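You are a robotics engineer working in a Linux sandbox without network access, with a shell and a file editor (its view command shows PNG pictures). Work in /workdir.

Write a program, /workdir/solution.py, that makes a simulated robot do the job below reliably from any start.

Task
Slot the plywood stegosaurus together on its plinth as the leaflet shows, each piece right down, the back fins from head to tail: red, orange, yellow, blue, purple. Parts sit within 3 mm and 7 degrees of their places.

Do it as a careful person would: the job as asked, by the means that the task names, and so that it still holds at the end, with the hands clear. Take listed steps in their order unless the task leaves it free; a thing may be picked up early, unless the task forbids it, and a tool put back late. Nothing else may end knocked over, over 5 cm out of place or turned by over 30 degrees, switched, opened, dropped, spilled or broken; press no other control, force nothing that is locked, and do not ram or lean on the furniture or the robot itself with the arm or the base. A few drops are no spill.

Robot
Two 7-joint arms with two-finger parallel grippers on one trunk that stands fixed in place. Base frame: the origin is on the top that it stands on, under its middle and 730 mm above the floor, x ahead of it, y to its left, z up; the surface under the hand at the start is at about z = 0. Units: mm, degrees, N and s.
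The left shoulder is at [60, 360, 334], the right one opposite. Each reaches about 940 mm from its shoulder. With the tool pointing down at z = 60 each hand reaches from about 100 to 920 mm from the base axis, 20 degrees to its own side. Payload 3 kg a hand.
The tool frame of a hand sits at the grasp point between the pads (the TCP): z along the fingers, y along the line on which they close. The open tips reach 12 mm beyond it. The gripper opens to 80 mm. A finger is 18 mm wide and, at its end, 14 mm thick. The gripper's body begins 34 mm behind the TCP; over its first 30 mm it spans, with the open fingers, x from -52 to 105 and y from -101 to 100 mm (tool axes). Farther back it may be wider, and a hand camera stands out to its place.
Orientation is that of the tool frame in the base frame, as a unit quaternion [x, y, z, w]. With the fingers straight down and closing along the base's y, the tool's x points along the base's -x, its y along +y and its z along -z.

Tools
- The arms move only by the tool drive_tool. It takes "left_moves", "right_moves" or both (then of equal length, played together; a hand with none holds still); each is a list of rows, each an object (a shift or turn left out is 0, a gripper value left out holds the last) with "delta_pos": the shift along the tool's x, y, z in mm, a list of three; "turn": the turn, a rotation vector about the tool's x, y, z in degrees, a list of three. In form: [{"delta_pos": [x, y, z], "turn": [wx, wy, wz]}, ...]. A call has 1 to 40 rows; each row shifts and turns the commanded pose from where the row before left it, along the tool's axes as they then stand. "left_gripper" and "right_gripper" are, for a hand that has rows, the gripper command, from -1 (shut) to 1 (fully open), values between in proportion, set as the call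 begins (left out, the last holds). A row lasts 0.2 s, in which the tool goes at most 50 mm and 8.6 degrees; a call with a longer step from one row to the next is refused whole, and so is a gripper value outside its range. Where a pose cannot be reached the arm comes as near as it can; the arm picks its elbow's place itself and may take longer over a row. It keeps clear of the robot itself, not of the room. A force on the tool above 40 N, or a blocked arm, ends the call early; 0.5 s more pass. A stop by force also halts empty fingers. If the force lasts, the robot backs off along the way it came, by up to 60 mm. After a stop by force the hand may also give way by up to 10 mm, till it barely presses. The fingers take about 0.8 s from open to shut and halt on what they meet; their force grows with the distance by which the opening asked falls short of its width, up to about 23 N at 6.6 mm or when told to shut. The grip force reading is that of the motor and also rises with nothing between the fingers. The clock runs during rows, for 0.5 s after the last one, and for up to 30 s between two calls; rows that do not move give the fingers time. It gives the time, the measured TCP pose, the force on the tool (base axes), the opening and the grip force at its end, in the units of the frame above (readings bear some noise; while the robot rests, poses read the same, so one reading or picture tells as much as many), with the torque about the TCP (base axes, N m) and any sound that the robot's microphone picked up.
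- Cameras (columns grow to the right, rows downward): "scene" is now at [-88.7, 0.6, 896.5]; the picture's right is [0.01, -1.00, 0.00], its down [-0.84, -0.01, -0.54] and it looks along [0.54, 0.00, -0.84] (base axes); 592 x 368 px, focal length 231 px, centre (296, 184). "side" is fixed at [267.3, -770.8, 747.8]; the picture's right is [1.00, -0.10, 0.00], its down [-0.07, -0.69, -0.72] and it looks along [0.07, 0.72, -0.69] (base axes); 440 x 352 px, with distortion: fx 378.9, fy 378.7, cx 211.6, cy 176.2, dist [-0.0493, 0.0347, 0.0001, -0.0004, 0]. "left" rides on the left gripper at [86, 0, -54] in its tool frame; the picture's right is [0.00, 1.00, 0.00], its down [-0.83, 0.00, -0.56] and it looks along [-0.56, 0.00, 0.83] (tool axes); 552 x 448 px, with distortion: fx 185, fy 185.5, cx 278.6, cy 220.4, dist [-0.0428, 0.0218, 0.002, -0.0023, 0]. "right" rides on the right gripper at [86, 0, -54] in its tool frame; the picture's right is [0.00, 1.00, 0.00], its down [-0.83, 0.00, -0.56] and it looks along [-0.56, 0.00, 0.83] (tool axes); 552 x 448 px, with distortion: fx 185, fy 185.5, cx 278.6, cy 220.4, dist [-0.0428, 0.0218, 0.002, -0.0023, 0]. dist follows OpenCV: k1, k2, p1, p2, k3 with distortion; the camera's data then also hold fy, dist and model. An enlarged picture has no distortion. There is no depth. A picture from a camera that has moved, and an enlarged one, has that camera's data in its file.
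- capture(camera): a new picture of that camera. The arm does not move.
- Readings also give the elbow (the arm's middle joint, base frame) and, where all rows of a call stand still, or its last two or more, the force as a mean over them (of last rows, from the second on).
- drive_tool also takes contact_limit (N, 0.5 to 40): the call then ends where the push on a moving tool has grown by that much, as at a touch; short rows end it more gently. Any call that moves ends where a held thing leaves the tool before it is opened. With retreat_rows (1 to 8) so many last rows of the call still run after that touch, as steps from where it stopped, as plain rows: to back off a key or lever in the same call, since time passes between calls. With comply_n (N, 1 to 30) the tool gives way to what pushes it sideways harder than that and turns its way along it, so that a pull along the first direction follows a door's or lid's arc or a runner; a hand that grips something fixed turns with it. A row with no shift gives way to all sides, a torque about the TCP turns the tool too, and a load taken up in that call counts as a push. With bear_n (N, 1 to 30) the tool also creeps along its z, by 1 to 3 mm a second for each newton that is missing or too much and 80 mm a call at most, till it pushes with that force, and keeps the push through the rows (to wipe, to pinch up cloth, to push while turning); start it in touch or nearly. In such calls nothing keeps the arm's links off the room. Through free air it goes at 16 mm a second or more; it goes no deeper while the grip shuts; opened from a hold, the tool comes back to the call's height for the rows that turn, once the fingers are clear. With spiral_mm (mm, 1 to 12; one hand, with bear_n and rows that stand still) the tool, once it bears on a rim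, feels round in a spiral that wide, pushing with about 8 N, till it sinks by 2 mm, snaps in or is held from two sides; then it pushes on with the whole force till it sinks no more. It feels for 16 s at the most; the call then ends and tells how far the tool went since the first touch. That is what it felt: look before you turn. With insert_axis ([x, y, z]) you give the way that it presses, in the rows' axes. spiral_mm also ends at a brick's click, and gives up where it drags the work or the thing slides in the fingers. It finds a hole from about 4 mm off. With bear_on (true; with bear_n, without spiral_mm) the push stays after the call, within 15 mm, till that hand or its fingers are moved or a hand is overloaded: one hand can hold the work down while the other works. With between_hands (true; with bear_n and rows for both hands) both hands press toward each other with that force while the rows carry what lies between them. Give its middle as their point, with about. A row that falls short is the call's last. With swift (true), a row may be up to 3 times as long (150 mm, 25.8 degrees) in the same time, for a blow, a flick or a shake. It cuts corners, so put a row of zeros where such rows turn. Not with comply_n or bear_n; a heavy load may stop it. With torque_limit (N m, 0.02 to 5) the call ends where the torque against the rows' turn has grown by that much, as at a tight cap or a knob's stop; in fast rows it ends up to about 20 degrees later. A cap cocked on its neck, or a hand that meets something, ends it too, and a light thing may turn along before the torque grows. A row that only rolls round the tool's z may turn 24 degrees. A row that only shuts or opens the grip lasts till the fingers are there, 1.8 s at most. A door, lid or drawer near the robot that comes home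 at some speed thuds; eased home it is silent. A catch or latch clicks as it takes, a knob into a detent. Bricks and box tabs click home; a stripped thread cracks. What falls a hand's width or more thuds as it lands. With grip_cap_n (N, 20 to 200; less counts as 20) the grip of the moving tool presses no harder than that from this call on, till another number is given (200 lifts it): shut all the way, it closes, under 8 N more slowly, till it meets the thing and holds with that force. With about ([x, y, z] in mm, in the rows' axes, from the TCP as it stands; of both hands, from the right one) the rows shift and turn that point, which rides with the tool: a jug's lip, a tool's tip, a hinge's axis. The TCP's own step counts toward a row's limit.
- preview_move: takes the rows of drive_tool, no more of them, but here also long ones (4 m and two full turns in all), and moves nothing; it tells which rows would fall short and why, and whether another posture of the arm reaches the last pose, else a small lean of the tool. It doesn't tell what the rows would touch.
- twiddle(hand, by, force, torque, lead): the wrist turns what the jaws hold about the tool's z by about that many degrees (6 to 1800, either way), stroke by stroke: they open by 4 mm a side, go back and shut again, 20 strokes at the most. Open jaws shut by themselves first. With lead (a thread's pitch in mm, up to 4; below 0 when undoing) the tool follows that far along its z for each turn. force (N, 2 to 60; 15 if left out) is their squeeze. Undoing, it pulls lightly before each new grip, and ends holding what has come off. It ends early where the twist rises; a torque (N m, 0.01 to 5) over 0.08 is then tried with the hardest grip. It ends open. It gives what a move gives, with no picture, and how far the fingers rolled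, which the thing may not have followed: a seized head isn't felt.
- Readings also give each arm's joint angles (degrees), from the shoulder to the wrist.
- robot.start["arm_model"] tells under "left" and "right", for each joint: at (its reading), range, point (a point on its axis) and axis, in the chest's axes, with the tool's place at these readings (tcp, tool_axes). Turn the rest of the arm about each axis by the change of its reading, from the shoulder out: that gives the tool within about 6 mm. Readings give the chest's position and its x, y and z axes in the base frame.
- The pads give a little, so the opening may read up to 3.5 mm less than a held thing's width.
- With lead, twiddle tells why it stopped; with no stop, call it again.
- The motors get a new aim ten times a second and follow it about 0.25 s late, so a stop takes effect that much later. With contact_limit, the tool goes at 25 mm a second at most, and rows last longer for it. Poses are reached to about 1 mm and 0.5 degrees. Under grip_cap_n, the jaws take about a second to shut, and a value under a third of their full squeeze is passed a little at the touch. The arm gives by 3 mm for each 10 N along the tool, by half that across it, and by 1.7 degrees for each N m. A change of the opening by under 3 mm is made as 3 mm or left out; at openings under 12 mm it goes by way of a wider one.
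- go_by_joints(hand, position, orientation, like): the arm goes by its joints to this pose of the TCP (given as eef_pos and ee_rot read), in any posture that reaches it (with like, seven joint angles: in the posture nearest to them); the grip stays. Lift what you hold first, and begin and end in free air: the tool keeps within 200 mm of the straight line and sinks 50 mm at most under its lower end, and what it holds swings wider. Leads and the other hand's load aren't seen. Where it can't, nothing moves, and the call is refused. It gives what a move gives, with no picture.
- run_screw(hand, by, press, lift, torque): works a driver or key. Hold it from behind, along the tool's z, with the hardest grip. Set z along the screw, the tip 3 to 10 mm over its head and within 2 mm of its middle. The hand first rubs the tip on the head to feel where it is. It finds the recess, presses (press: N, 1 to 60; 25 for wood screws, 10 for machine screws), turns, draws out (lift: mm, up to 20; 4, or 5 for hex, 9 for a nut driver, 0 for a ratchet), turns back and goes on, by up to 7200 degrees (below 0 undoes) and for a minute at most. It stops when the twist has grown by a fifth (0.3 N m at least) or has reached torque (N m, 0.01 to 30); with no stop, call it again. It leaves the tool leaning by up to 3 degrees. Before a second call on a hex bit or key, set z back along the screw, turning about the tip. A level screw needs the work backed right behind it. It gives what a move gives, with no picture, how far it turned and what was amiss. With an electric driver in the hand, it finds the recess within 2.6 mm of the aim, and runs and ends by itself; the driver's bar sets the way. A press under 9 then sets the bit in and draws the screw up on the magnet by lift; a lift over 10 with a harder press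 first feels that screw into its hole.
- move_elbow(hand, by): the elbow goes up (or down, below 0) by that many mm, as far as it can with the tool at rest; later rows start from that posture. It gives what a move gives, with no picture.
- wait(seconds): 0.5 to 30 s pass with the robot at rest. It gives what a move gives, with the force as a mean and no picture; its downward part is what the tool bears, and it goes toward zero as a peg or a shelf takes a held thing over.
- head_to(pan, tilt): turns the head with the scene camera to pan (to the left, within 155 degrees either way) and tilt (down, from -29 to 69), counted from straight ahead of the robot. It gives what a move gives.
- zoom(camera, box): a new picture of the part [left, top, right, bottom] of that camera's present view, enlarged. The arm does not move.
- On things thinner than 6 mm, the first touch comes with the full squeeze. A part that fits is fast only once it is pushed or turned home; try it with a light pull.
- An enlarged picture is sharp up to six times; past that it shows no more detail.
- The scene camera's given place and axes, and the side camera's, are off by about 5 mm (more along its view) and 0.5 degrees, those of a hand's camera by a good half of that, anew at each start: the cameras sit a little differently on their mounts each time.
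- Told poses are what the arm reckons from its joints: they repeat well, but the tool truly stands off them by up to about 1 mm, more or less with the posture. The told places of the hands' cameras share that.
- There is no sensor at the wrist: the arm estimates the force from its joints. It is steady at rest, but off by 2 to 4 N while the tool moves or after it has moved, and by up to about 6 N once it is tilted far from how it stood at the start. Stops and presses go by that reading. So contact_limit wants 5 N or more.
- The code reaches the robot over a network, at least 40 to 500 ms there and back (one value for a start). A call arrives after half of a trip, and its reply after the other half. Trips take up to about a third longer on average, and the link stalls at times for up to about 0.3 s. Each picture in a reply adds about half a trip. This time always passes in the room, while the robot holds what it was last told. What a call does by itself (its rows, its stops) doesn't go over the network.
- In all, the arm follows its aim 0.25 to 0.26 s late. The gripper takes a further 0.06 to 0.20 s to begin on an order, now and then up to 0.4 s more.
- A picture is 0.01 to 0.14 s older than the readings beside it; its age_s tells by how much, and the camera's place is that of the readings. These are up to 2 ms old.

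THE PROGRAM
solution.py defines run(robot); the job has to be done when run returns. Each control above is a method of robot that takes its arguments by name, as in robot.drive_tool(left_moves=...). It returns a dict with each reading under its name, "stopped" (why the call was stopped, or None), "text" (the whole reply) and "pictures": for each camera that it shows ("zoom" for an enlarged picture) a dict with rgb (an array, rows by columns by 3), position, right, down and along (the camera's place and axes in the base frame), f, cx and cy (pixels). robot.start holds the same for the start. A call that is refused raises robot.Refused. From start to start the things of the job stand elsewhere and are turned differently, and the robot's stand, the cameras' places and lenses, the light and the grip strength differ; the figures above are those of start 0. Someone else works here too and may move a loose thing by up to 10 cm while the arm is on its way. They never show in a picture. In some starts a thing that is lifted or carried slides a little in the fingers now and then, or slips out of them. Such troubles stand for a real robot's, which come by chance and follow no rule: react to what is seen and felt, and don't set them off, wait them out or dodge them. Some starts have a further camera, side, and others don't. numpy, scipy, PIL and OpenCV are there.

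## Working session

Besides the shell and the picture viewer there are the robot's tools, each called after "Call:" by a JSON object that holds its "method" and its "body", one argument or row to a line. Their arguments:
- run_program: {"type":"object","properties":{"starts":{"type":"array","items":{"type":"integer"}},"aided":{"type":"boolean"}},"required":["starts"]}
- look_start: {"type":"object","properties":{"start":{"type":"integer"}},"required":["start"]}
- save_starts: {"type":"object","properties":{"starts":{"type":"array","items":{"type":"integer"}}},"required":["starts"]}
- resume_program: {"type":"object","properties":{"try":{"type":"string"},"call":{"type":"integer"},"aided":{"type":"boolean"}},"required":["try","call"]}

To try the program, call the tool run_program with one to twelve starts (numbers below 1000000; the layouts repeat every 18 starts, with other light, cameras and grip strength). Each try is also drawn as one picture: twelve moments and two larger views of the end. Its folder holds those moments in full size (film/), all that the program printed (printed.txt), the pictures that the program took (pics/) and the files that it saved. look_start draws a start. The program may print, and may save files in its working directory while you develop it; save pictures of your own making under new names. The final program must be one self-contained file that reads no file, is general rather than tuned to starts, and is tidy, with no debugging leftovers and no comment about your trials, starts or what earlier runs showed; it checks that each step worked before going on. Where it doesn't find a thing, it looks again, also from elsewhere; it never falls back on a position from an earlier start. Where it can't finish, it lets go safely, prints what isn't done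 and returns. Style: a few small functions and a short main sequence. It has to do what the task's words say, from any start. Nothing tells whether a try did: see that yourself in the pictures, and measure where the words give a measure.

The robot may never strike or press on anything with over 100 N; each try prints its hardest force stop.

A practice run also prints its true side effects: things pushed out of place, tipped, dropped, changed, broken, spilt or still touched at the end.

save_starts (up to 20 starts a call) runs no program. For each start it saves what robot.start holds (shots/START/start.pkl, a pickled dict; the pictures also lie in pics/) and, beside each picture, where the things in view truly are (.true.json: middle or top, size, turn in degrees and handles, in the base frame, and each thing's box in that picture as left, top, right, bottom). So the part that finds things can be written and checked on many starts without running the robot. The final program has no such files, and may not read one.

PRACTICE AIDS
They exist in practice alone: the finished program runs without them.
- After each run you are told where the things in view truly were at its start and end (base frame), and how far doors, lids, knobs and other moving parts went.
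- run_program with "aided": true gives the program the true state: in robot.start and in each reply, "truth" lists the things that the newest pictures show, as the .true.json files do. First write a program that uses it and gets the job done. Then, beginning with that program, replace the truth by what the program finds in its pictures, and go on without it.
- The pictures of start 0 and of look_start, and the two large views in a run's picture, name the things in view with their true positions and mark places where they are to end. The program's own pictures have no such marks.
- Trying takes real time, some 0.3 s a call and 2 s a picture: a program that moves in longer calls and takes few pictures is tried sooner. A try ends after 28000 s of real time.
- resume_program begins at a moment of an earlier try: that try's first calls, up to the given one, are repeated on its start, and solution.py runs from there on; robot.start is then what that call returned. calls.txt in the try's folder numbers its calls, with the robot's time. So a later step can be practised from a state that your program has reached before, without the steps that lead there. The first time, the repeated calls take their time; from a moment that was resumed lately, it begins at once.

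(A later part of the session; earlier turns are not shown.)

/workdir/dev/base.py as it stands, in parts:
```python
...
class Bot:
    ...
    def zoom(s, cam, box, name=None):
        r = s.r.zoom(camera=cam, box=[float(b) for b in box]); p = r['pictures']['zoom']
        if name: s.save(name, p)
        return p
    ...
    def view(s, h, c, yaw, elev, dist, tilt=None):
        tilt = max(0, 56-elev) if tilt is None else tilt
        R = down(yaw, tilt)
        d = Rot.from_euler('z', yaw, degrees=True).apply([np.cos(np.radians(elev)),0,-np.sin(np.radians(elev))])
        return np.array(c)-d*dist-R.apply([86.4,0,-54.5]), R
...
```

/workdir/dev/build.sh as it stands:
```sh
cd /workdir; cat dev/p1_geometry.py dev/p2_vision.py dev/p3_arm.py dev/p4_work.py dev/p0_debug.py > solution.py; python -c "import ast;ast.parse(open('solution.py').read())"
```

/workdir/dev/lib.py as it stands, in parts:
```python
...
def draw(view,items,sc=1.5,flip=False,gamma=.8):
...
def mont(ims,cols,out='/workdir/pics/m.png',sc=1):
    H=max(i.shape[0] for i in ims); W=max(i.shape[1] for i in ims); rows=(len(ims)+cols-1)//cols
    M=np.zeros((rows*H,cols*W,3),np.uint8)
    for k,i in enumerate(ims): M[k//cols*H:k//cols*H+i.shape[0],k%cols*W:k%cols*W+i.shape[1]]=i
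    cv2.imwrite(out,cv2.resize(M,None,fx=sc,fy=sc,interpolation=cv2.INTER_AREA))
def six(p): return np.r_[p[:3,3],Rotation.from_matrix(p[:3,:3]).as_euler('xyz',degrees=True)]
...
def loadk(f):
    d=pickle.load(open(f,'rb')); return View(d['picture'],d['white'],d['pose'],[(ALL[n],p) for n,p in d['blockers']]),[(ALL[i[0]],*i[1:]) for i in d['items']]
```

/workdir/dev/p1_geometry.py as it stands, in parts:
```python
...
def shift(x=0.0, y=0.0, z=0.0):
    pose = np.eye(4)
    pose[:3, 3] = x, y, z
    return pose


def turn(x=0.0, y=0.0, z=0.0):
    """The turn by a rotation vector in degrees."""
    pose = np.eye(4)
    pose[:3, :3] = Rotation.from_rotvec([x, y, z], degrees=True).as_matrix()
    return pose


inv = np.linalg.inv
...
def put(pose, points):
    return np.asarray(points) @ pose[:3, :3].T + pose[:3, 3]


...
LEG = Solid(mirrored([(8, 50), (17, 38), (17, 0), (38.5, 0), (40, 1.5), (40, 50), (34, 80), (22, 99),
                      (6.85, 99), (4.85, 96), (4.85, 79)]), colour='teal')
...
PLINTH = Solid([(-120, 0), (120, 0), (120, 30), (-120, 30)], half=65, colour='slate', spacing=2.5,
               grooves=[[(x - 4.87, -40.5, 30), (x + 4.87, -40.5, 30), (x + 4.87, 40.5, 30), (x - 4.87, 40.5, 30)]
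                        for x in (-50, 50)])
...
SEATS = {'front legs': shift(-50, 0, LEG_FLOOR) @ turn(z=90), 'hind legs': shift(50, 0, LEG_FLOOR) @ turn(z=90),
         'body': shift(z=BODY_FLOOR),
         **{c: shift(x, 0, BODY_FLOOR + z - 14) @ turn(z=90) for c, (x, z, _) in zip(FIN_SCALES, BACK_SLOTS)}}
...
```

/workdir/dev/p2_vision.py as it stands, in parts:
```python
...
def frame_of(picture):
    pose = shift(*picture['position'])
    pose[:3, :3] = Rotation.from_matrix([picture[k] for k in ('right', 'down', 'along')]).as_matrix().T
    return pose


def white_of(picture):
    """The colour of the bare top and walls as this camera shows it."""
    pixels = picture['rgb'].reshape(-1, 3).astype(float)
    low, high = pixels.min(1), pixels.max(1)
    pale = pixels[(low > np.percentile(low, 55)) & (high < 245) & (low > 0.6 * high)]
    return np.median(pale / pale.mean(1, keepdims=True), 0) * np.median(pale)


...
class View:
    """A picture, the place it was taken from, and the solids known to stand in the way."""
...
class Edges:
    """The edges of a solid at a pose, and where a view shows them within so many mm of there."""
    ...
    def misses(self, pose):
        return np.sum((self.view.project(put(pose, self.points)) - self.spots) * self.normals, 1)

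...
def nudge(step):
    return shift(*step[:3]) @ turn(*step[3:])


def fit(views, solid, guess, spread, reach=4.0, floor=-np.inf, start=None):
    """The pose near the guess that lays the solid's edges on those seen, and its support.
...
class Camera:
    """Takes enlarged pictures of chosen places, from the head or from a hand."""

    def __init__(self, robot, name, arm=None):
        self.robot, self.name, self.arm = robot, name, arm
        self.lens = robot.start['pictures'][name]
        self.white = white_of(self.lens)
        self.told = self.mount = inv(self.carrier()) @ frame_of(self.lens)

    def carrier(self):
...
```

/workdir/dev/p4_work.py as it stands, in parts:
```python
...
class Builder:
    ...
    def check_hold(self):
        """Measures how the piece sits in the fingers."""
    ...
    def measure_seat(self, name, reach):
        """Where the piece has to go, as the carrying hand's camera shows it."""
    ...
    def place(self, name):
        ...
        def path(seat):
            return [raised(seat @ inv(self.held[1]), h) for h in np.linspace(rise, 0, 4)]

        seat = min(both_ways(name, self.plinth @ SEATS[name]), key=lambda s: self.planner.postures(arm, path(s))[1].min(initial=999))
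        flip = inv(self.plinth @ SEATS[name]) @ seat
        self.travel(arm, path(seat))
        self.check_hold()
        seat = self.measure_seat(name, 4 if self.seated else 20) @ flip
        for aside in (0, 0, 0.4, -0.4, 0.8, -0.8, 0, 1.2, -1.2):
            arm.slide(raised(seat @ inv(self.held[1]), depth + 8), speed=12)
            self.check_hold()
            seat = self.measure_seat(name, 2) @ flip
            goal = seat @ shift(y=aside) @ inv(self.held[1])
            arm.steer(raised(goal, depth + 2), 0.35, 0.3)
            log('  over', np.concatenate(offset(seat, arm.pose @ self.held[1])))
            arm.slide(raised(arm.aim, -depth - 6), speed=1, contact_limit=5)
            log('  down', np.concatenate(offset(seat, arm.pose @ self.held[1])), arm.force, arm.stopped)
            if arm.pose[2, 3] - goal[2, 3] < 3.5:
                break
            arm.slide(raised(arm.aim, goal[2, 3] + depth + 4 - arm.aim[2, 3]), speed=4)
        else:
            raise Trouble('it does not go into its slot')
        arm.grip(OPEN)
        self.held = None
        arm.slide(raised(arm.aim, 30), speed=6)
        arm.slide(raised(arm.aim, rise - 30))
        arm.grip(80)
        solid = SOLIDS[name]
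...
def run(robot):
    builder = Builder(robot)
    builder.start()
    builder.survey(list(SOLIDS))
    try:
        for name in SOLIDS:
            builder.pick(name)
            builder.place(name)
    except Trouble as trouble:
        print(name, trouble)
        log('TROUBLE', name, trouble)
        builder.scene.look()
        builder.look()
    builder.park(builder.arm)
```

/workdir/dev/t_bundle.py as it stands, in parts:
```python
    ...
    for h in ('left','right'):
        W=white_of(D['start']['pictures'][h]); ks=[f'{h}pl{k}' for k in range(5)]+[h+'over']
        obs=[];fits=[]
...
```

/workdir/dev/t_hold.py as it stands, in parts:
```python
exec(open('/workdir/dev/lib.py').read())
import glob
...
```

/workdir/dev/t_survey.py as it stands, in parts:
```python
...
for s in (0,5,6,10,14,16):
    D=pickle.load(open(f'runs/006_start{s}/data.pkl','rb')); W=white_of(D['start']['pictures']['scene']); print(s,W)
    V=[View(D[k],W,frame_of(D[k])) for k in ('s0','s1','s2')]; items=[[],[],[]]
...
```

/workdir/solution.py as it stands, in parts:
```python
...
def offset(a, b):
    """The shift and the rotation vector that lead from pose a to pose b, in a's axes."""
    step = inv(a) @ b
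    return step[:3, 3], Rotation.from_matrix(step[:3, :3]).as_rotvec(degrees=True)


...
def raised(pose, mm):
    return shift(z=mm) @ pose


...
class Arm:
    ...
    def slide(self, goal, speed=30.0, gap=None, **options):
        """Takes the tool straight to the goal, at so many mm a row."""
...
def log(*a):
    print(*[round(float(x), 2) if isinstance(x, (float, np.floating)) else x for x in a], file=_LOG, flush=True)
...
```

```bash
cd /workdir && python - <<'EOF'
import json,glob,cv2
for f in sorted(glob.glob('runs/011_start1/pics/*zoom.json')):
    j=json.load(open(f)); print(f[-13:],cv2.imread(f[:-4]+'png').shape,j['f'],j['cx'],j['cy'],j['position'])
EOF
cat > dev/t_bundle2.py <<'EOF'
exec(open('dev/lib.py').read())
from scipy.optimize import least_squares
PLS={0:(290,-50),5:(290,50),6:(290,-150),10:(290,-150),14:(290,-50),16:(290,100)}
for s in PLS:
    D=pickle.load(open(f'runs/006_start{s}/data.pkl','rb')); P=shift(*PLS[s])@turn(z=-90)
    for h in ('left','right'):
        W=white_of(D['start']['pictures'][h]); ks=[f'{h}pl{k}' for k in range(5)]+[h+'over']
        obs=[];fits=[]
        for k in ks:
            v=View(D[k],W,frame_of(D[k])); p,q=fit([v],PLINTH,P,(5,5,5,1,1,1),7,2); e=Edges(v,PLINTH,p,.6,2); obs.append(e); fits.append((p,q))
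        def res(x):
            r=[x[:6]/[3,3,3,.4,.4,.4],x[6:10]/.02,x[10:]/np.tile([.5,.5,.5,.1,.1,.1],6)]
            for i,(k,e) in enumerate(zip(ks,obs)):
                pose=frame_of(D[k])@nudge(x[:6]+x[10+6*i:16+6*i]); l=put(inv(pose)@P,e.points); u=l[:,:2]/l[:,2:]
                u=u*(1+x[6]+x[9]*(u**2).sum(1,keepdims=True))+x[7:9]
                m=np.sum((u*e.view.focal+e.view.centre-e.spots)*e.normals,1)*e.weights/.3
                r.append(np.sign(m)*np.sqrt(np.log1p(m*m)) if rob else m*.3)
            return np.concatenate(r)
        x=np.zeros(46)
        for rob in (0,1): x=least_squares(res,x).x
        print(s,h,x[:6],'f%,cx,cy(px),k1%',x[6:10]*[100,185,185,100], 'medres',np.median(abs(res(x))).round(2)*.3)
EOF
python dev/t_bundle2.py
```

```text
002_zoom.json (368, 592, 3) 229.7 296.0 184.0 [-93.6, 0.1, 890.6]
010_zoom.json (449, 552, 3) 427.0 276.9 44.8 [243.0, 619.6, 395.8]
015_zoom.json (449, 552, 3) 418.1 282.6 48.5 [243.8, -618.7, 394.5]
016_zoom.json (368, 592, 3) 655.3 296.0 139.8 [-93.6, 0.1, 890.6]
017_zoom.json (368, 592, 3) 655.3 557.0 139.8 [-93.6, 0.1, 890.6]
018_zoom.json (368, 592, 3) 650.2 39.8 138.7 [-93.6, 0.1, 890.6]
025_zoom.json (449, 552, 3) 420.7 155.9 325.6 [158.0, 66.6, 257.8]
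028_zoom.json (449, 552, 3) 506.0 277.1 244.5 [140.1, 106.7, 195.7]
037_zoom.json (449, 552, 3) 329.4 272.4 135.7 [140.6, 106.1, 278.9]
041_zoom.json (449, 552, 3) 336.3 277.9 131.2 [212.6, 1.8, 266.7]
042_zoom.json (449, 552, 3) 364.2 372.7 343.7 [212.6, 1.8, 266.7]
044_zoom.json (449, 552, 3) 334.9 278.8 132.4 [203.0, 1.1, 166.0]
045_zoom.json (449, 552, 3) 272.8 383.1 262.7 [203.1, 1.1, 166.1]
056_zoom.json (449, 552, 3) 334.9 278.8 132.4 [205.0, 0.4, 166.7]
057_zoom.json (449, 552, 3) 273.4 382.7 262.8 [205.1, 0.4, 166.6]
066_zoom.json (449, 552, 3) 334.9 278.8 132.4 [204.4, 0.6, 165.9]
068_zoom.json (449, 552, 3) 271.4 382.4 264.0 [204.4, 0.5, 165.8]
077_zoom.json (368, 592, 3) 229.7 296.0 184.0 [-93.6, 0.1, 890.6]
078_zoom.json (449, 552, 3) 183.3 275.7 222.7 [204.5, 1.1, 162.4]
0 left [ 2.08 -1.24 -1.97 -0.07 -0.02 -0.16] f%,cx,cy(px),k1% [-0.48  0.14 -0.08 -0.14] medres 0.072
0 right [-0.38  1.67  4.27  0.01  0.2   0.13] f%,cx,cy(px),k1% [-0.34  0.11  0.01 -0.06] medres 0.081
5 left [-0.02 -0.85  3.26 -0.06 -0.34  0.28] f%,cx,cy(px),k1% [-0.81  0.12 -0.41 -0.1 ] medres 0.069
5 right [ 0.37 -2.32  2.81  0.07  0.25 -0.05] f%,cx,cy(px),k1% [-0.36  0.28 -0.46 -0.05] medres 0.078
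6 left [-0.5  -0.49  2.65 -0.12  0.21 -0.01] f%,cx,cy(px),k1% [-0.6   0.53  0.46  0.03] medres 0.066
6 right [ 0.88 -2.13 -2.08 -0.21  0.13  0.25] f%,cx,cy(px),k1% [-0.46  0.35 -0.23  0.1 ] medres 0.06
10 left [ 2.28  0.08 -3.19  0.28  0.19 -0.43] f%,cx,cy(px),k1% [-0.63  0.6  -0.4   0.  ] medres 0.063
10 right [ 0.08  1.01 -1.89  0.35 -0.17 -0.16] f%,cx,cy(px),k1% [-0.95  0.23 -0.2   0.01] medres 0.06
14 left [-0.85  1.01  2.94 -0.04  0.28  0.04] f%,cx,cy(px),k1% [-0.71  0.25 -0.26 -0.23] medres 0.06
14 right [-0.79 -1.86  4.15 -0.12  0.26  0.11] f%,cx,cy(px),k1% [-0.16 -0.08 -0.42 -0.02] medres 0.075
16 left [-3.15 -0.94  6.72 -0.09  0.29 -0.31] f%,cx,cy(px),k1% [-0.75 -0.04 -1.02 -0.18] medres 0.081
16 right [ 0.76 -1.3   1.89  0.4  -0.17  0.12] f%,cx,cy(px),k1% [-0.76 -0.16 -0.26 -0.21] medres 0.066
```

```bash
cd /workdir && sed -e 's|u=u\*(1+x\[6\]+x\[9\]\*(u\*\*2).sum(1,keepdims=True))+x\[7:9\]|u=u*(1+x[[6,9]])+x[7:9]|' -e "s/k1%/fy%/" dev/t_bundle2.py > dev/t_b3.py && python dev/t_b3.py; python - <<'EOF'
import pickle
D=pickle.load(open('/workdir/runs/006_start0/data.pkl','rb'))
for k,v in D.items():
    if k.startswith('right'): print(k,v['rgb'].shape,v['f'],v['cx'],v['cy'],v['position'],list(v.keys()) if k=='rightover' else '')
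EOF
```

```text
0 left [ 2.22 -0.51 -1.94 -0.03 -0.11 -0.17] f%,cx,cy(px),fy% [-0.41 -0.04  0.27 -0.66] medres 0.066
0 right [-0.36  2.67  4.36  0.01  0.19  0.13] f%,cx,cy(px),fy% [-0.31  0.06  0.7  -0.65] medres 0.075
5 left [-0.01 -0.16  2.96 -0.07 -0.33  0.28] f%,cx,cy(px),fy% [-0.65  0.16  0.13 -0.87] medres 0.066
5 right [ 0.31 -1.78  2.53  0.03  0.29 -0.04] f%,cx,cy(px),fy% [-0.22  0.35  0.04 -0.38] medres 0.078
6 left [-0.48 -0.27  2.69 -0.13  0.21 -0.01] f%,cx,cy(px),fy% [-0.59  0.59  0.66 -0.67] medres 0.063
6 right [ 0.91 -1.66 -1.95 -0.24  0.15  0.26] f%,cx,cy(px),fy% [-0.47  0.46  0.21 -0.64] medres 0.06
10 left [ 2.29  0.48 -2.98  0.3   0.16 -0.43] f%,cx,cy(px),fy% [-0.64  0.55 -0.17 -0.8 ] medres 0.063
10 right [ 0.12  1.96 -2.06  0.29 -0.17 -0.15] f%,cx,cy(px),fy% [-0.82  0.28  0.64 -1.12] medres 0.056999999999999995
14 left [-0.69  1.37  2.56  0.02  0.17  0.03] f%,cx,cy(px),fy% [-0.52  0.01 -0.18 -0.62] medres 0.063
14 right [-0.8  -1.29  3.81 -0.17  0.25  0.1 ] f%,cx,cy(px),fy% [ 0.   -0.11  0.17 -0.18] medres 0.078
16 left [-3.21  0.02  6.22 -0.12  0.36 -0.31] f%,cx,cy(px),fy% [-0.45  0.08 -0.25 -0.74] medres 0.078
16 right [ 0.57 -0.38  1.74  0.42  0.01  0.14] f%,cx,cy(px),fy% [-0.57  0.23  0.34 -0.9 ] medres 0.066
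rightpad (449, 552, 3) 418.1 270.9 30.9 [ 232.3 -620.   394.7] 
rightpl0 (449, 552, 3) 256.5 278.9 276.2 [2.218e+02 2.000e-01 2.344e+02] 
rightpl1 (449, 552, 3) 256.5 278.9 276.2 [259.2 -61.5 233.9] 
rightpl2 (449, 552, 3) 256.5 278.9 276.2 [259.1  61.  234.3] 
rightpl3 (449, 552, 3) 256.5 278.9 276.2 [2.883e+02 1.000e-01 2.771e+02] 
rightpl4 (449, 552, 3) 256.5 278.9 276.2 [ 1.687e+02 -2.000e-01  2.015e+02] 
rightover (449, 552, 3) 233.2 278.1 258.6 [ 316.4 -300.   340.3] ['position', 'right', 'down', 'along', 'f', 'cx', 'cy', 'age_s', 'rgb', 'truth', 'tool', 'gap']
```

```bash
cd /workdir && python - <<'EOF'
s=open('dev/p4_work.py').read()
s=s.replace('''            if arm.pose[2, 3] - goal[2, 3] < 3.5:
                break
''','''            if arm.pose[2, 3] - goal[2, 3] >= 3.5:
                along = seat[:3, 1 if 'legs' in name else 0]
                pressed = raised(arm.aim, -2)
                for way in (0, 1.6, -1.6, 0):
                    arm.slide(shift(*(way * along)) @ pressed, speed=0.4)
                    log('  scrub', np.concatenate(offset(seat, arm.pose @ self.held[1])), arm.force)
                arm.slide(raised(arm.aim, goal[2, 3] - 4 - arm.aim[2, 3]), speed=1, contact_limit=6)
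                log('  down2', np.concatenate(offset(seat, arm.pose @ self.held[1])), arm.force)
            if arm.pose[2, 3] - goal[2, 3] < 3.5:
                self.check_hold()
                log('  in', np.concatenate(offset(self.measure_seat(name, 2) @ flip, arm.pose @ self.held[1])))
                break
''')
s=s.replace(", arm.force, arm.stopped)",", arm.force)")
open('dev/p4_work.py','w').write(s)
EOF
sh dev/build.sh; sed -i 's/for aside in (0, 0, 0.4, -0.4, 0.8, -0.8, 0, 1.2, -1.2):/for aside in (0, 0, 0.4, -0.4)[:1 if name=="body" else 4]:/; s/for name in SOLIDS:$/for name in list(SOLIDS)[:4]:/' solution.py; grep -n -e 'for aside' -e 'in list(SOL' solution.py
```

```text
855:        for aside in (0, 0, 0.4, -0.4)[:1 if name=="body" else 4]:
897:        for name in list(SOLIDS)[:4]:
```

Call:
{"method": "run_program", "body": {
  "starts": [1,3,4],
  "aided": true
}}

```text
start 1: the program ran to its end; ended at 181 s after 139 calls; force stops 0; side effects: none; picture: runs/012_start1/film.png
truly, at the start (base frame, mm): leg piece middle [209.0, 182.0, 62.0], turned 16.0 degrees; leg piece middle [224.0, 128.0, 62.0], turned 16.0 degrees; stegosaurus body middle [436.0, -38.0, 57.0], turned -87.0 degrees; red back fin middle [347.0, -336.0, 38.0], turned -26.0 degrees; orange back fin middle [288.0, -455.0, 42.0], turned -26.0 degrees; yellow back fin middle [327.0, -376.0, 46.0], turned -26.0 degrees; blue back fin middle [366.0, -297.0, 44.0], turned -26.0 degrees; purple back fin middle [308.0, -415.0, 40.0], turned -26.0 degrees; body rack middle [436.0, -35.0, 12.0], turned 3.0 degrees; stegosaurus leaflet middle [607.0, 206.0, 133.0], turned -90.0 degrees; fin rack middle [327.0, -376.0, 12.0], turned -116.0 degrees; slate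 plinth middle [290.0, -50.0, 15.0], turned -90.0 degrees
truly, at the end (base frame, mm): leg piece middle [290.0, -100.0, 66.0], turned 0.0 degrees; leg piece middle [290.0, 0.0, 66.0], turned 0.0 degrees; stegosaurus body middle [290.0, -53.0, 120.0], turned -90.0 degrees; red back fin middle [347.0, -336.0, 38.0], turned -26.0 degrees; orange back fin middle [288.0, -455.0, 42.0], turned -26.0 degrees; yellow back fin middle [327.0, -376.0, 46.0], turned -26.0 degrees; blue back fin middle [366.0, -297.0, 44.0], turned -26.0 degrees; purple back fin middle [308.0, -415.0, 40.0], turned -26.0 degrees; letter p type block middle [340.0, -830.0, 12.0], turned -90.0 degrees; letter o type block middle [240.0, -830.0, 12.0], turned -90.0 degrees; fin rack middle [327.0, -376.0, 12.0], turned -116.0 degrees; star type block middle [140.0, -830.0, 12.0], turned -90.0 degrees; letter d type block middle [340.0, -905.0, 12.0], turned -90.0 degrees; star type block middle [240.0, -905.0, 12.0], turned -90.0 degrees
body it does not go into its slot

start 3: the program ran to its end; ended at 234 s after 185 calls; force stops 0; side effects: none; picture: runs/012_start3/film.png
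truly, at the start (base frame, mm): leg piece middle [131.0, 203.0, 62.0], turned 12.0 degrees; leg piece middle [144.0, 148.0, 62.0], turned 12.0 degrees; stegosaurus body middle [385.0, -74.0, 57.0], turned -89.0 degrees; red back fin middle [293.0, -371.0, 38.0], turned 6.0 degrees; orange back fin middle [306.0, -503.0, 42.0], turned 6.0 degrees; yellow back fin middle [297.0, -415.0, 46.0], turned 6.0 degrees; blue back fin middle [288.0, -328.0, 44.0], turned 6.0 degrees; purple back fin middle [302.0, -459.0, 40.0], turned 6.0 degrees; fin rack middle [297.0, -415.0, 12.0], turned -84.0 degrees; body rack middle [385.0, -71.0, 12.0], turned 1.0 degrees; stegosaurus leaflet middle [552.0, 217.0, 133.0], turned -92.0 degrees
truly, at the end (base frame, mm): leg piece middle [240.0, -150.0, 66.0], turned 0.0 degrees; leg piece middle [240.0, -50.0, 66.0], turned 180.0 degrees; stegosaurus body middle [240.0, -103.0, 120.0], turned -90.0 degrees; red back fin middle [302.0, -354.0, 35.0], turned 80.0 degrees; orange back fin middle [306.0, -503.0, 42.0], turned 6.0 degrees; yellow back fin middle [297.0, -415.0, 46.0], turned 6.0 degrees; blue back fin middle [288.0, -325.0, 44.0], turned 6.0 degrees; purple back fin middle [302.0, -459.0, 40.0], turned 6.0 degrees; fin rack middle [297.0, -415.0, 12.0], turned -84.0 degrees; letter p type block middle [290.0, -880.0, 12.0], turned -90.0 degrees; letter o type block middle [190.0, -880.0, 12.0], turned -90.0 degrees
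red it is not in the fingers

start 4: the program ran to its end; ended at 125 s after 85 calls; force stops 0; side effects: none; picture: runs/012_start4/film.png
truly, at the start (base frame, mm): leg piece middle [248.0, 336.0, 62.0], turned 11.0 degrees; leg piece middle [259.0, 281.0, 62.0], turned 11.0 degrees; stegosaurus body middle [417.0, 173.0, 57.0], turned -84.0 degrees; red back fin middle [337.0, -166.0, 38.0], turned 13.0 degrees; orange back fin middle [367.0, -295.0, 42.0], turned 13.0 degrees; yellow back fin middle [347.0, -209.0, 46.0], turned 13.0 degrees; blue back fin middle [327.0, -123.0, 44.0], turned 13.0 degrees; purple back fin middle [357.0, -252.0, 40.0], turned 13.0 degrees; stegosaurus leaflet middle [591.0, 472.0, 133.0], turned -91.0 degrees; body rack middle [417.0, 175.0, 12.0], turned 6.0 degrees; fin rack middle [347.0, -209.0, 12.0], turned -77.0 degrees; leg rack middle [254.0, 309.0, 12.0], turned -79.0 degrees; slate plinth middle [290.0, 100.0, 15.0], turned -90.0 degrees
truly, at the end (base frame, mm): leg piece middle [248.0, 336.0, 62.0], turned 11.0 degrees; leg piece middle [290.0, 150.0, 66.0], turned 0.0 degrees; stegosaurus body middle [417.0, 173.0, 57.0], turned -84.0 degrees; red back fin middle [337.0, -166.0, 38.0], turned 13.0 degrees; orange back fin middle [367.0, -295.0, 42.0], turned 13.0 degrees; yellow back fin middle [347.0, -209.0, 46.0], turned 13.0 degrees; blue back fin middle [327.0, -123.0, 44.0], turned 13.0 degrees; purple back fin middle [357.0, -252.0, 40.0], turned 13.0 degrees; letter p type block middle [340.0, -680.0, 12.0], turned -90.0 degrees; letter o type block middle [240.0, -680.0, 12.0], turned -90.0 degrees; letter d type block middle [340.0, -755.0, 12.0], turned -90.0 degrees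; star type block middle [240.0, -755.0, 12.0], turned -90.0 degrees; star type block middle [140.0, -680.0, 12.0], turned -90.0 degrees; letter n type block middle [340.0, -830.0, 12.0], turned -90.0 degrees; stegosaurus leaflet middle [591.0, 472.0, 133.0], turned -91.0 degrees; letter u type block middle [240.0, -830.0, 12.0], turned -90.0 degrees
hind legs it is not in the fingers
```

```bash
cd /workdir && for s in 1 3 4; do echo == $s; grep -v -e travel -e choose -e seen -e '(k' runs/012_start$s/log.txt | cut -c1-100 | grep -v '^  hold \[-\?0\.[0-9]* *-\?0\.[0-9]* *-\?0\.[0-9]* ' | grep -v -e calib; done
```

```text
== 1
  plinth [298.72 -48.12  -5.35  -0.11   0.36 -89.49] 0.59
  close [221.94 127.77  12.11  -0.02   0.64  15.72] 1.0 [ 0.24  0.08 -0.03  0.08  0.12 -0.11]
  gripped 9.0 [-0.8 -0.9  0.2] [ 0.51  0.03  0.11 -0.03  0.29 -0.04]
  hold [ 1.37 -0.03  0.22 -0.03 -0.48 -0.07] 1.0 115.95 9.0
  seat [287.63 -50.13  -0.18  -0.5    0.14 -90.04] 0.71
  seat [288.45 -50.57  -0.18  -0.46   0.13 -90.1 ] 1.0
  over [-0.82  0.43 16.61  0.07  0.08  0.17]
  down [-0.9   0.39  0.81  0.07  0.08  0.17] [-0.1 -1.2  1.8]
  seat [288.71 -50.26  -0.36  -0.5    0.06 -90.1 ] 0.95
  in [-1.41 -0.08  0.83  0.07  0.14  0.05]
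  seated [-2.77  0.31  0.78 -0.16  0.61 -0.  ] 0.98
  close [207.18 181.58  11.87  -0.04   0.51  15.72] 1.0 [ 0.32 -0.21  0.15  0.08 -0.1  -0.09]
  gripped 9.0 [ 0.4 -0.8  0.4] [ 0.79 -0.3   0.07 -0.1  -0.06 -0.03]
  hold [ 0.83 -0.04  0.25 -0.05 -0.12 -0.07] 0.99 113.79 9.0
  seat [287.91 -49.66  -0.14  -0.49   0.03 -90.12] 0.65
  seat [288.82 -49.76  -0.02  -0.4    0.11 -90.07] 0.9
  over [ 0.23  0.05 17.1  -0.01 -0.04 -0.24]
  down [-0.21  0.12  1.59 -0.01  0.08  0.22] [ 0.1 -0.7  0.6]
  seat [289.2  -49.62   0.08  -0.48   0.06 -90.1 ] 0.87
  in [-1.13  0.16  0.98 -0.01  0.37  0.23]
  seated [-1.86  0.23  0.66 -0.03  0.51  0.2 ] 0.99
  close [437.31 -35.08  12.27  -0.05  -0.37 -86.61] 1.0 [-0.49 -0.37  0.2  -0.06 -0.02 -0.01]
  gripped 9.0 [ 1.6 -0.9  1. ] [ 0.64 -0.12  0.38  0.05 -0.21  0.15]
  hold [ 0.61  0.05  0.21  0.05 -0.22 -0.08] 1.0 125.79 9.0
  seat [291.54 -50.37  -0.44  -0.05  -0.39 -90.09] 0.69
  hold [ 0.01 -0.12  0.01 -0.05 -0.    0.03] 0.99 111.23 9.0
  seat [291.45 -50.43  -0.37  -0.08  -0.35 -90.09] 0.72
  over [-0.01 -0.44 41.96 -0.05 -0.04 -0.35]
  down [ 0.56  0.35 20.75  0.28 -0.04 -0.1 ] [-1.   0.   0.5]
  scrub [-0.01  0.36 20.66  0.2   0.2  -0.1 ] [-0.9 -0.1  2.7]
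  scrub [ 1.2   0.45 20.35  0.28  0.28 -0.1 ] [-0.9  0.5  3.8]
  scrub [-1.51  0.66 20.76  0.2   0.2  -0.1 ] [-0.5 -0.7  4.5]
  scrub [-0.8   0.55 20.66  0.28  0.28 -0.1 ] [ 0.5 -0.2  4.2]
  down2 [-0.31  0.44 20.66  0.36  0.2  -0.1 ] [1.5 0.9 1. ]
TROUBLE body it does not go into its slot
== 3
  plinth [242.43 -99.9   -2.91  -0.18   0.37 -89.57] 0.7
  close [ 145.63  149.37   12.17   -0.02    0.1  -167.74] 0.97 [ 0.1   0.16  0.28 -0.04  0.05  0.06]
  gripped 9.0 [-2.7  1.   1.3] [-1.27 10.48 -0.14  0.09 -0.09 -0.37]
  hold [ 1.12 -0.17  0.21 -0.12 -0.29 -0.16] 1.0 102.52 9.0
  seat [ 240.23 -101.43   -0.2     0.21    0.01  -90.17] 0.79
  seat [ 239.67 -101.38    0.23    0.22   -0.04  -90.18] 1.0
  over [ 0.24 -0.41 17.35 -0.24  0.25 -0.2 ]
  down [-0.07 -0.51 14.85 -0.24  0.25 -0.2 ] [-0.7  1.3  1.9]
  scrub [ 0.05 -0.02 14.65 -0.01 -0.09 -0.32] [-0.9  0.1  5.9]
  scrub [ 0.29  0.85 14.45 -0.35 -0.21 -0.32] [ 0.5 -2.9  8.1]
  scrub [-0.09 -0.26 12.75  0.68  0.02  0.02] [-1.4  6.1 -1.6]
  scrub [ 0.01 -0.28 12.85  0.11  0.02  0.03] [-2.4  1.9 -1.3]
  down2 [ 0.06 -0.01  0.55 -0.01  0.02  0.03] [-0.8  1.   0.4]
  hold [-2.91 -0.03 -1.11  0.    2.1  -0.07] 0.96 93.19 9.0
  seat [ 239.56 -101.4     0.22    0.25   -0.08  -90.19] 1.0
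  in [-2.92 -0.31 -0.36  0.03  2.08 -0.13]
  seated [-0.88 -0.07  0.96 -0.17  0.75 -0.01] 0.99
  close [134.14 193.84  13.28   6.79  -0.26  12.46] 0.96 [-0.34  0.95  0.14  0.46 -0.08 -0.03]
  gripped 9.0 [0.4 0.8 0.1] [ 0.11  0.01  0.43 -0.12 -0.11  0.06]
  hold [ 0.26 -0.05 -0.02 -0.03 -0.16  0.  ] 0.93 92.78 9.0
  seat [ 240.88 -101.19    0.17    0.22   -0.37  -90.03] 0.86
  seat [ 240.6  -101.      0.4     0.24   -0.25  -90.04] 0.94
  over [ 0.42 -0.86 16.82 -0.39  0.    0.08]
  down [ 0.47 -0.94 13.84 -0.33  0.11 -0.07] [ 2.4 -0.6  3.2]
  scrub [ 0.47 -1.05 13.74 -0.39  0.11  0.08] [ 0.8 -0.2  8.4]
  scrub [ 0.37 -0.14 13.85 -0.8   0.11 -0.  ] [-1.1 -2.1 10.4]
  scrub [ 0.16 -0.82 13.81 -0.08 -0.04 -0.05] [0.7 2.7 3.1]
  scrub [ 0.06 -0.93 13.82 -0.74 -0.04 -0.15] [-0.9 -1.9  6.1]
  down2 [ 0.21 -0.55 13.92 -0.39  0.    0.08] [1.1 0.7 0.8]
  seat [ 240.61 -100.95    0.36    0.23   -0.27  -90.05] 0.94
  over [ 0.38 -0.09 17.65  0.05  0.17  0.05]
  down [ 0.4   0.13 12.75  0.05 -0.34  0.05] [0.  2.5 0.6]
  scrub [-0.12  0.37 12.4   0.16 -0.08  0.  ] [-2.6  2.   5.9]
  scrub [ 0.04  0.47 10.12 -0.1   0.02 -0.01] [ 0.8 -0.6  3.2]
  scrub [-0.04 -0.   10.77  0.41 -0.23  0.02] [-2.1  3.9 -0.3]
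  scrub [ 0.1  -0.19 10.75  0.2  -0.34  0.11] [-0.8  3.5 -0.2]
  down2 [ 0.26 -0.01 -0.12  0.05 -0.19  0.05] [-1.1  2.4  0.6]
  seat [ 240.56 -100.82    0.49    0.21   -0.31  -90.05] 0.88
  in [ 0.26 -0.35  0.61  0.13 -0.01 -0.01]
  seated [ 1.14 -0.37  0.56  0.06 -0.11 -0.04] 1.0
  close [384.48 -70.28  12.28  -0.09  -0.2  -89.53] 0.99 [-0.57 -0.01  0.62 -0.08 -0.07 -0.02]
  gripped 9.0 [-0.4 -0.3  1.7] [-0.25  0.12 -0.12  0.07  0.04 -0.18]
  hold [ 1.26  0.01 -0.06 -0.   -0.06 -0.11] 1.0 118.71 9.0
  seat [239.67 -99.32  -0.38  -0.03  -0.11 -90.16] 0.76
  hold [ 0.16  0.15  0.11  0.07 -0.12  0.04] 1.0 104.49 9.0
  seat [239.54 -99.2   -0.28  -0.06  -0.1  -90.17] 0.79
  over [-0.02  0.34 41.81  0.02 -0.37 -0.06]
  down [-0.26  0.38  0.71  0.02 -0.21 -0.06] [-1.3  0.  -1.1]
  seat [239.6  -99.56  -0.47   0.08  -0.15 -90.2 ] 0.87
  in [-2.    0.59  0.74 -0.15 -0.05 -0.12]
  seated [ 0.25  0.21  0.33  0.03 -0.09 -0.14] 1.0
  close [ 292.98 -372.18   12.26   -0.2    -0.19    5.81] 0.99 [-0.03  0.16  0.03 -0.14 -0.23  0.1 ]
  gripped 9.0 [-0.6  0.2 -1.2] [ 0.05 -0.15  0.41 -0.1   0.13  0.03]
TROUBLE red it is not in the fingers
== 4
  plinth [303.39  97.83   2.49   1.15   0.06 -90.05] 0.84
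  close [257.84 280.85  12.87   0.01   0.52  11.14] 1.0 [-0.21  0.22  0.48  0.2   0.2  -0.11]
  gripped 8.8 [0.8 0.1 1. ] [ 0.13  0.27  0.07 -0.03 -0.06  0.  ]
  hold [ 1.01 -0.02  0.08  0.02 -0.31 -0.05] 0.96 108.31 8.8
  seat [289.34  99.8   -0.02  -0.26   0.12 -89.97] 0.8
  seat [289.45  99.25   0.17  -0.14   0.16 -89.96] 0.97
  over [-0.74 -0.23 17.05  0.06  0.18 -0.17]
  down [-0.44 -0.04 14.95  0.06  0.18 -0.17] [ 0.1  0.  -0.5]
  scrub [-0.13  0.06 13.45  0.06  0.18 -0.17] [-0.2  0.4 -1. ]
  scrub [-0.23  0.83 13.15 -0.28  0.18 -0.06] [-0.1 -2.4 -0.5]
  scrub [-0.43 -0.21 13.35  0.41  0.18 -0.06] [-0.6  2.9 -0.8]
  scrub [-0.33 -0.2  13.25  0.18  0.18 -0.06] [-0.5  1.1 -0.7]
  down2 [-0.62  0.28  1.05 -0.05 -0.05 -0.29] [ 0.4  0.9 -0.2]
  seat [289.53  99.47   0.2   -0.15   0.12 -89.97] 0.89
  in [-1.23  0.25  0.71  0.01  0.22 -0.1 ]
  seated [-2.17  0.4   1.38 -0.17  0.65 -0.18] 0.98
  close [ 249.29  336.98   12.25    0.27    1.01 -168.9 ] 0.98 [-0.78 -0.2   0.1  -0.13  0.57  0.1 ]
  gripped 0.0 [-1.7 -0.9  0.5] [   4.54   12.11 -101.54    0.     -0.58   -0.04]
TROUBLE hind legs it is not in the fingers
```

```bash
cd /workdir && grep -e travel -e choose runs/012_start3/log.txt | head -8 | cut -c1-150;  grep -e travel -e choose runs/012_start4/log.txt | cut -c1-150; tail -22 runs/012_start4/calls.txt | cut -c1-200; tail -16 runs/012_start3/calls.txt | cut -c1-200
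```

```text
travel left [330. 620. 340.] cost 0.0 route 0.0 [-40.   -31.19  -3.6  148.    -2.08  63.15 -42.14]
travel right [ 330. -620.  340.] cost 0.0 route 0.0 [ -1.25 -39.84 -37.94 146.86 -25.04  68.48 -22.42]
choose front legs 1.0 right [ 143.8   146.21   11.98    0.01   -0.82 -167.21] [  0.   0.  72. 180.   0. 180.]
travel right [153.66 107.45 203.98] cost 0.0 route 0.02 [-10.09  54.63  93.07 135.25 -60.85  67.42 -72.67]
travel right [241.59 -50.44 211.8 ] cost 0.0 route 0.0 [-58.68  47.28 113.37 157.54 -51.43  58.43  96.32]
choose hind legs 6.56 right [132.51 200.83  11.9    0.05   0.1   12.97] [ 12.   0.  72. 180. -45. 180.]
travel right [153.31 164.52 203.85] cost 3.75 route 0.0 [  0.66  75.38  84.26 111.05 -32.21  77.74  87.37]
travel right [ 250.98 -151.33  217.31] cost 0.0 route 0.0 [-67.41  70.32  96.91 150.15 -30.01  85.73  74.93]
travel left [330. 620. 340.] cost 0.0 route 0.0 [-41.98 -31.17  -1.76 148.06  -1.03  63.11 -43.03]
travel right [ 330. -620.  340.] cost 0.0 route 0.0 [-42.   -31.17  -1.77 148.05  -1.03  63.11 -43.05]
choose front legs 1.0 right [273.3  280.47  12.07  -0.16  -0.87  10.9 ] [  0.   0.  72. 180.   0. 180.]
travel right [279.75 241.19 204.18] cost 0.0 route 0.0 [ 55.96  24.37  15.5  105.71  -9.27  50.76  65.1 ]
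travel right [301.05 147.79 211.89] cost 0.0 route 0.0 [ 22.12  15.07  43.66 123.17 -15.38  46.45  75.44]
choose hind legs 0.0 right [ 262.15  335.26   11.98    0.43    0.42 -168.97] [  0.   0.  72. 180.   0. 180.]
travel right [269.18 296.42 204.28] cost 0.0 route 0.0 [  38.56   40.27   42.62   90.76  -30.62   61.27 -101.42]
travel right [ 330. -620.  340.] cost 0.0 route 0.04 [-141.06   79.95  122.2   141.89  -58.    100.75    6.83]
64 96.3 s drive_tool
65 96.6 s zoom
66 98.3 s drive_tool
67 100.5 s drive_tool
68 101.5 s drive_tool
69 102.5 s drive_tool
70 103.5 s drive_tool
71 104.5 s drive_tool
72 105.5 s drive_tool
73 106.7 s drive_tool
74 107.7 s drive_tool
75 109.1 s drive_tool
76 110.3 s drive_tool
77 110.6 s zoom
78 111.0 s zoom
79 112.7 s drive_tool
80 114.9 s go_by_joints
81 117.6 s go_by_joints
82 119.5 s go_by_joints
83 122.2 s go_by_joints
84 124.0 s go_by_joints
85 125.0 s drive_tool
170 216.5 s zoom
171 217.8 s drive_tool
172 219.0 s drive_tool
173 219.1 s zoom
174 220.6 s drive_tool
175 222.2 s drive_tool
176 224.2 s drive_tool
177 225.4 s drive_tool
178 227.1 s drive_tool
179 228.3 s drive_tool
180 229.6 s drive_tool
181 229.7 s zoom
182 229.8 s zoom
183 231.3 s drive_tool
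184 233.0 s go_by_joints
185 233.8 s drive_tool
```

View /workdir/runs/012_start3/film.png

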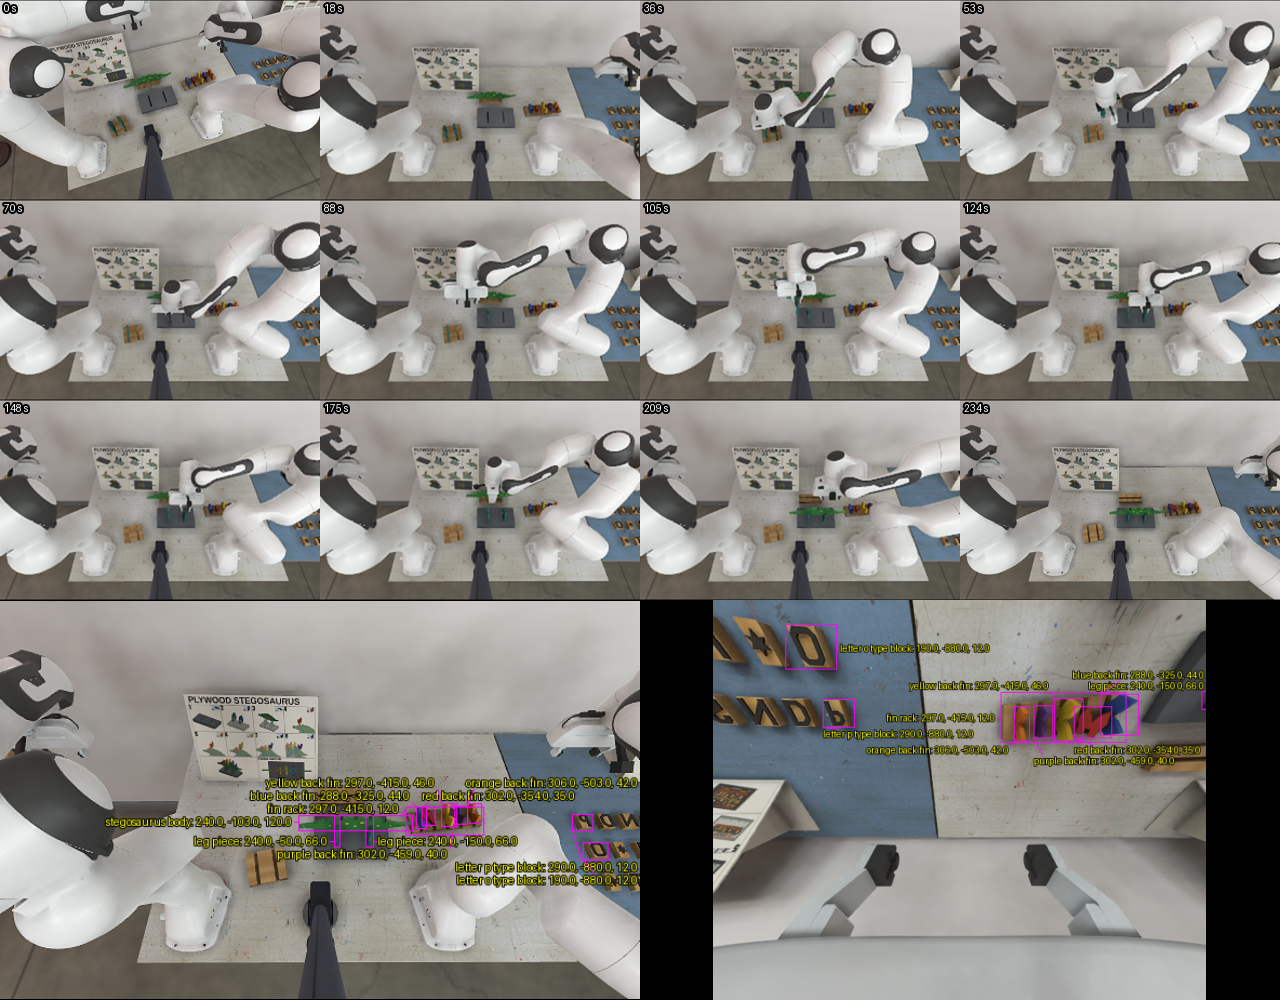

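View /workdir/runs/012_start4/film.png

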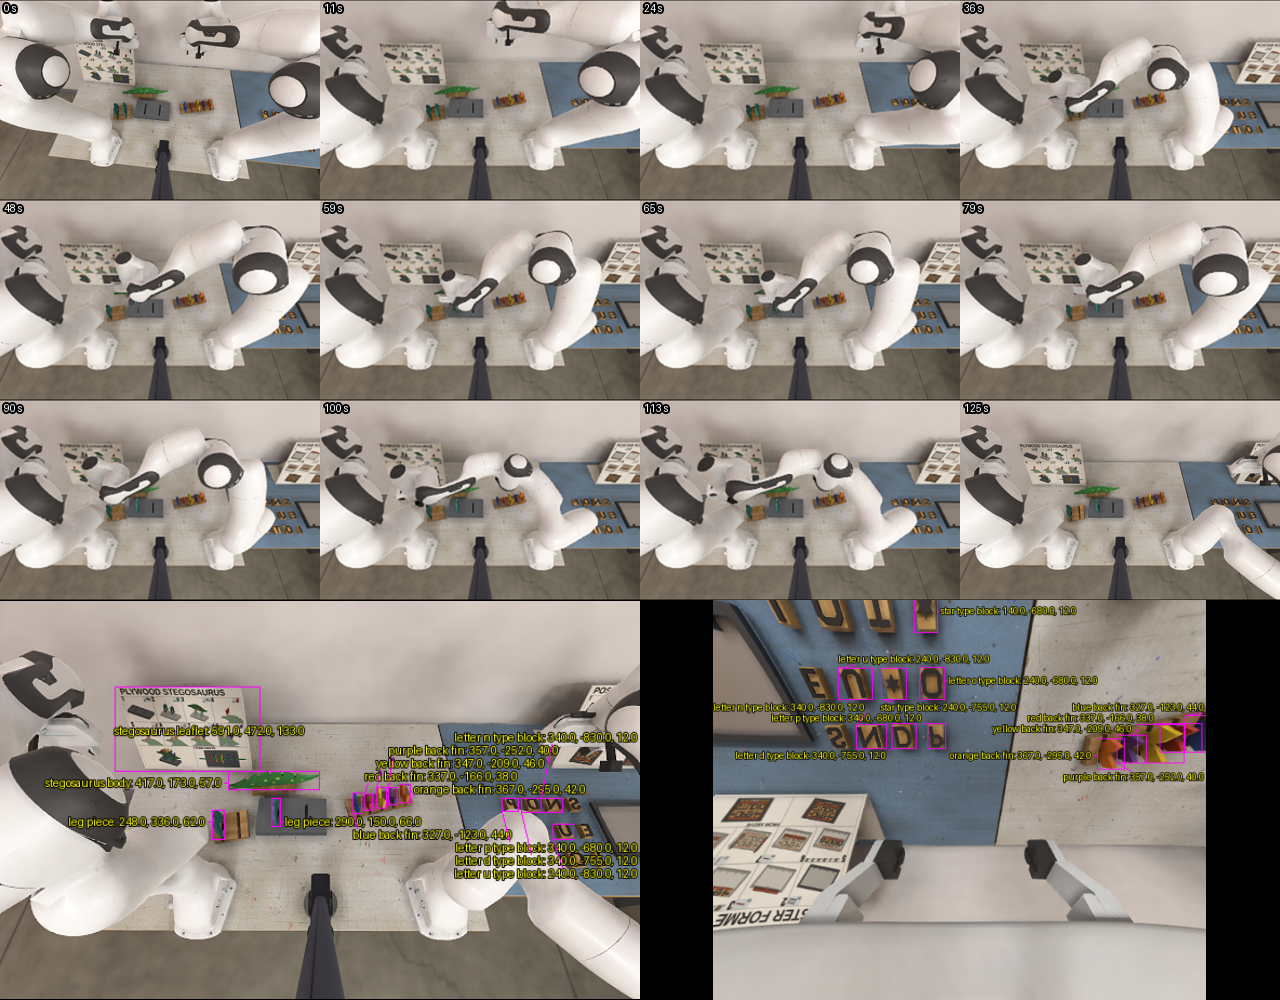

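```bash
cd /workdir && grep -A30 'choose body' runs/012_start1/log.txt | cut -c1-130 | grep -v scrub | head -24; cat > dev/t_body.py <<'EOF'
exec(open('/workdir/dev/lib.py').read())
import sys
d=sys.argv[1]; kh,ks=map(int,sys.argv[2:4])
v,it=loadk(f'{d}/k{kh:03d}.pkl'); S,p=it[0]
e=Edges(v,S,p,2.5); m=e.misses(p); cross=abs(e.points[:,1])<4.4
for key in sorted({(round(x,1),round(z,1)) for x,y,z in e.points[cross]}):
    g=cross&(abs(e.points[:,0]-key[0])<.1)&(abs(e.points[:,2]-key[1])<.1); print('   ',[float(k) for k in key],'miss',m[g].mean().round(2),'w',e.weights[g].mean().round(2),e.outer[g][0],'row',e.spots[g][:,1].mean().round(),'scale',e.scale[g].mean().round(1))
print('    rims',[ (x,float(m[~cross&(abs(e.points[:,0]-x)<8)].mean().round(2))) for x in range(-120,121,16) if (~cross&(abs(e.points[:,0]-x)<8)).any()])
v2,it2=loadk(f'{d}/k{ks:03d}.pkl'); P=it2[0][1]
print('hold in plinth',six(inv(P)@p))
items=[it2[0]]
for n in ('front legs','hind legs'):
    v2.blockers=[b for b in v2.blockers if b[0] is not LEG]
    q,s=fit([v2],LEG,P@SEATS[n],(.3,.3,.3,3,.5,.3),4,31); print(n,np.concatenate(offset(P@SEATS[n],q)),s); items.append((LEG,q,31))
mont([draw(v,[],2.4,True)[:,460:860],draw(v,it,2.4,True)[:,460:860],draw(v2,items,2.4,True)[:,300:1000]],3,sc=.9)
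EOF

```

```text
choose body 4.33 right [442.79 -31.9   10.31   0.59   0.77 -85.56] [  0.   0.  63. 180.   0.   0.]
travel right [372.43 -38.19 192.59] cost 4.33 route 0.0 [-10.41  -7.32  57.17 146.85  10.63  36.66 -56.35]
travel right [ 380. -430.  290.] cost 0.0 route 0.0 [-53.64 -27.12  41.18 143.77   9.47  81.78 -22.84]
travel right [ 420. -150.  290.] cost 0.0 route 0.0 [-51.17 -21.42  71.78 128.61  26.58  85.38   6.38]
  seen green [434.31 -34.65  12.1   -0.45   0.1  -86.55] 0.9
choose body 3.22 right [434.31 -34.65  12.1   -0.45   0.1  -86.55] [  0.   0.  63. 180.   0.   0.]
travel right [364.94 -38.95 195.66] cost 3.22 route 0.0 [-22.2  -13.49  70.12 146.44  20.46  40.32 -61.98]
  seen green [437.71 -35.55  12.08   0.    -0.35 -86.59] 0.98
  close [437.31 -35.08  12.27  -0.05  -0.37 -86.61] 1.0 [-0.49 -0.37  0.2  -0.06 -0.02 -0.01]
      (k19)
  gripped 9.0 [ 1.6 -0.9  1. ] [ 0.64 -0.12  0.38  0.05 -0.21  0.15]
  hold [ 0.61  0.05  0.21  0.05 -0.22 -0.08] 1.0 125.79 9.0
      (k20)
travel right [290.35 -49.4  207.92] cost 0.0 route 0.0 [  7.56 -22.97  48.65 155.68  26.28  43.15 -55.96]
  hold [-0.07 -0.07  0.16 -0.04  0.07  0.02] 0.99 108.1 9.0
      (k21)
  seat [291.54 -50.37  -0.44  -0.05  -0.39 -90.09] 0.69
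      (k22)
  hold [ 0.01 -0.12  0.01 -0.05 -0.    0.03] 0.99 111.23 9.0
      (k23)
  seat [291.45 -50.43  -0.37  -0.08  -0.35 -90.09] 0.72
      (k24)
  over [-0.01 -0.44 41.96 -0.05 -0.04 -0.35]
  down [ 0.56  0.35 20.75  0.28 -0.04 -0.1 ] [-1.   0.   0.5]
```

```bash
cd /workdir && python dev/t_body.py runs/012_start1 23 24; grep -A16 'choose body' runs/012_start3/log.txt | grep -e '(k' | head
```

```text
    [6.8, 90.0] miss 0.24 w 0.25 False row 369.0 scale 2.2
    [35.2, 84.0] miss -0.15 w 0.15 False row 308.0 scale 3.0
    [37.2, 81.0] miss -0.25 w 0.55 False row 296.0 scale 3.0
    [48.8, 84.0] miss 0.01 w 1.0 False row 277.0 scale 3.6
    [79.2, 49.0] miss 0.44 w 0.37 False row 138.0 scale 2.6
    [79.2, 62.0] miss -0.22 w 0.41 False row 143.0 scale 3.2
    [88.8, 49.0] miss 0.05 w 0.39 False row 102.0 scale 2.6
    [88.8, 62.0] miss -1.03 w 0.31 False row 101.0 scale 3.2
    [90.8, 65.0] miss -0.05 w 0.85 False row 90.0 scale 3.4
    rims [(-8, 0.07), (8, 0.18), (24, -0.1), (40, -0.39), (56, -0.22), (72, -0.11), (88, -0.06), (104, -0.02)]
hold in plinth [ -0.81   1.05 122.91   0.06  -0.02   0.17]
front legs [-0.39 -0.09  0.29 -0.07 -0.26  0.12] 0.96928308135497
hind legs [-0.03  0.05  0.24 -0.09 -0.14  0.17] 0.9659488670160872
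      (k21)
      (k22)
      (k23)
      (k24)
      (k25)
      (k26)
```

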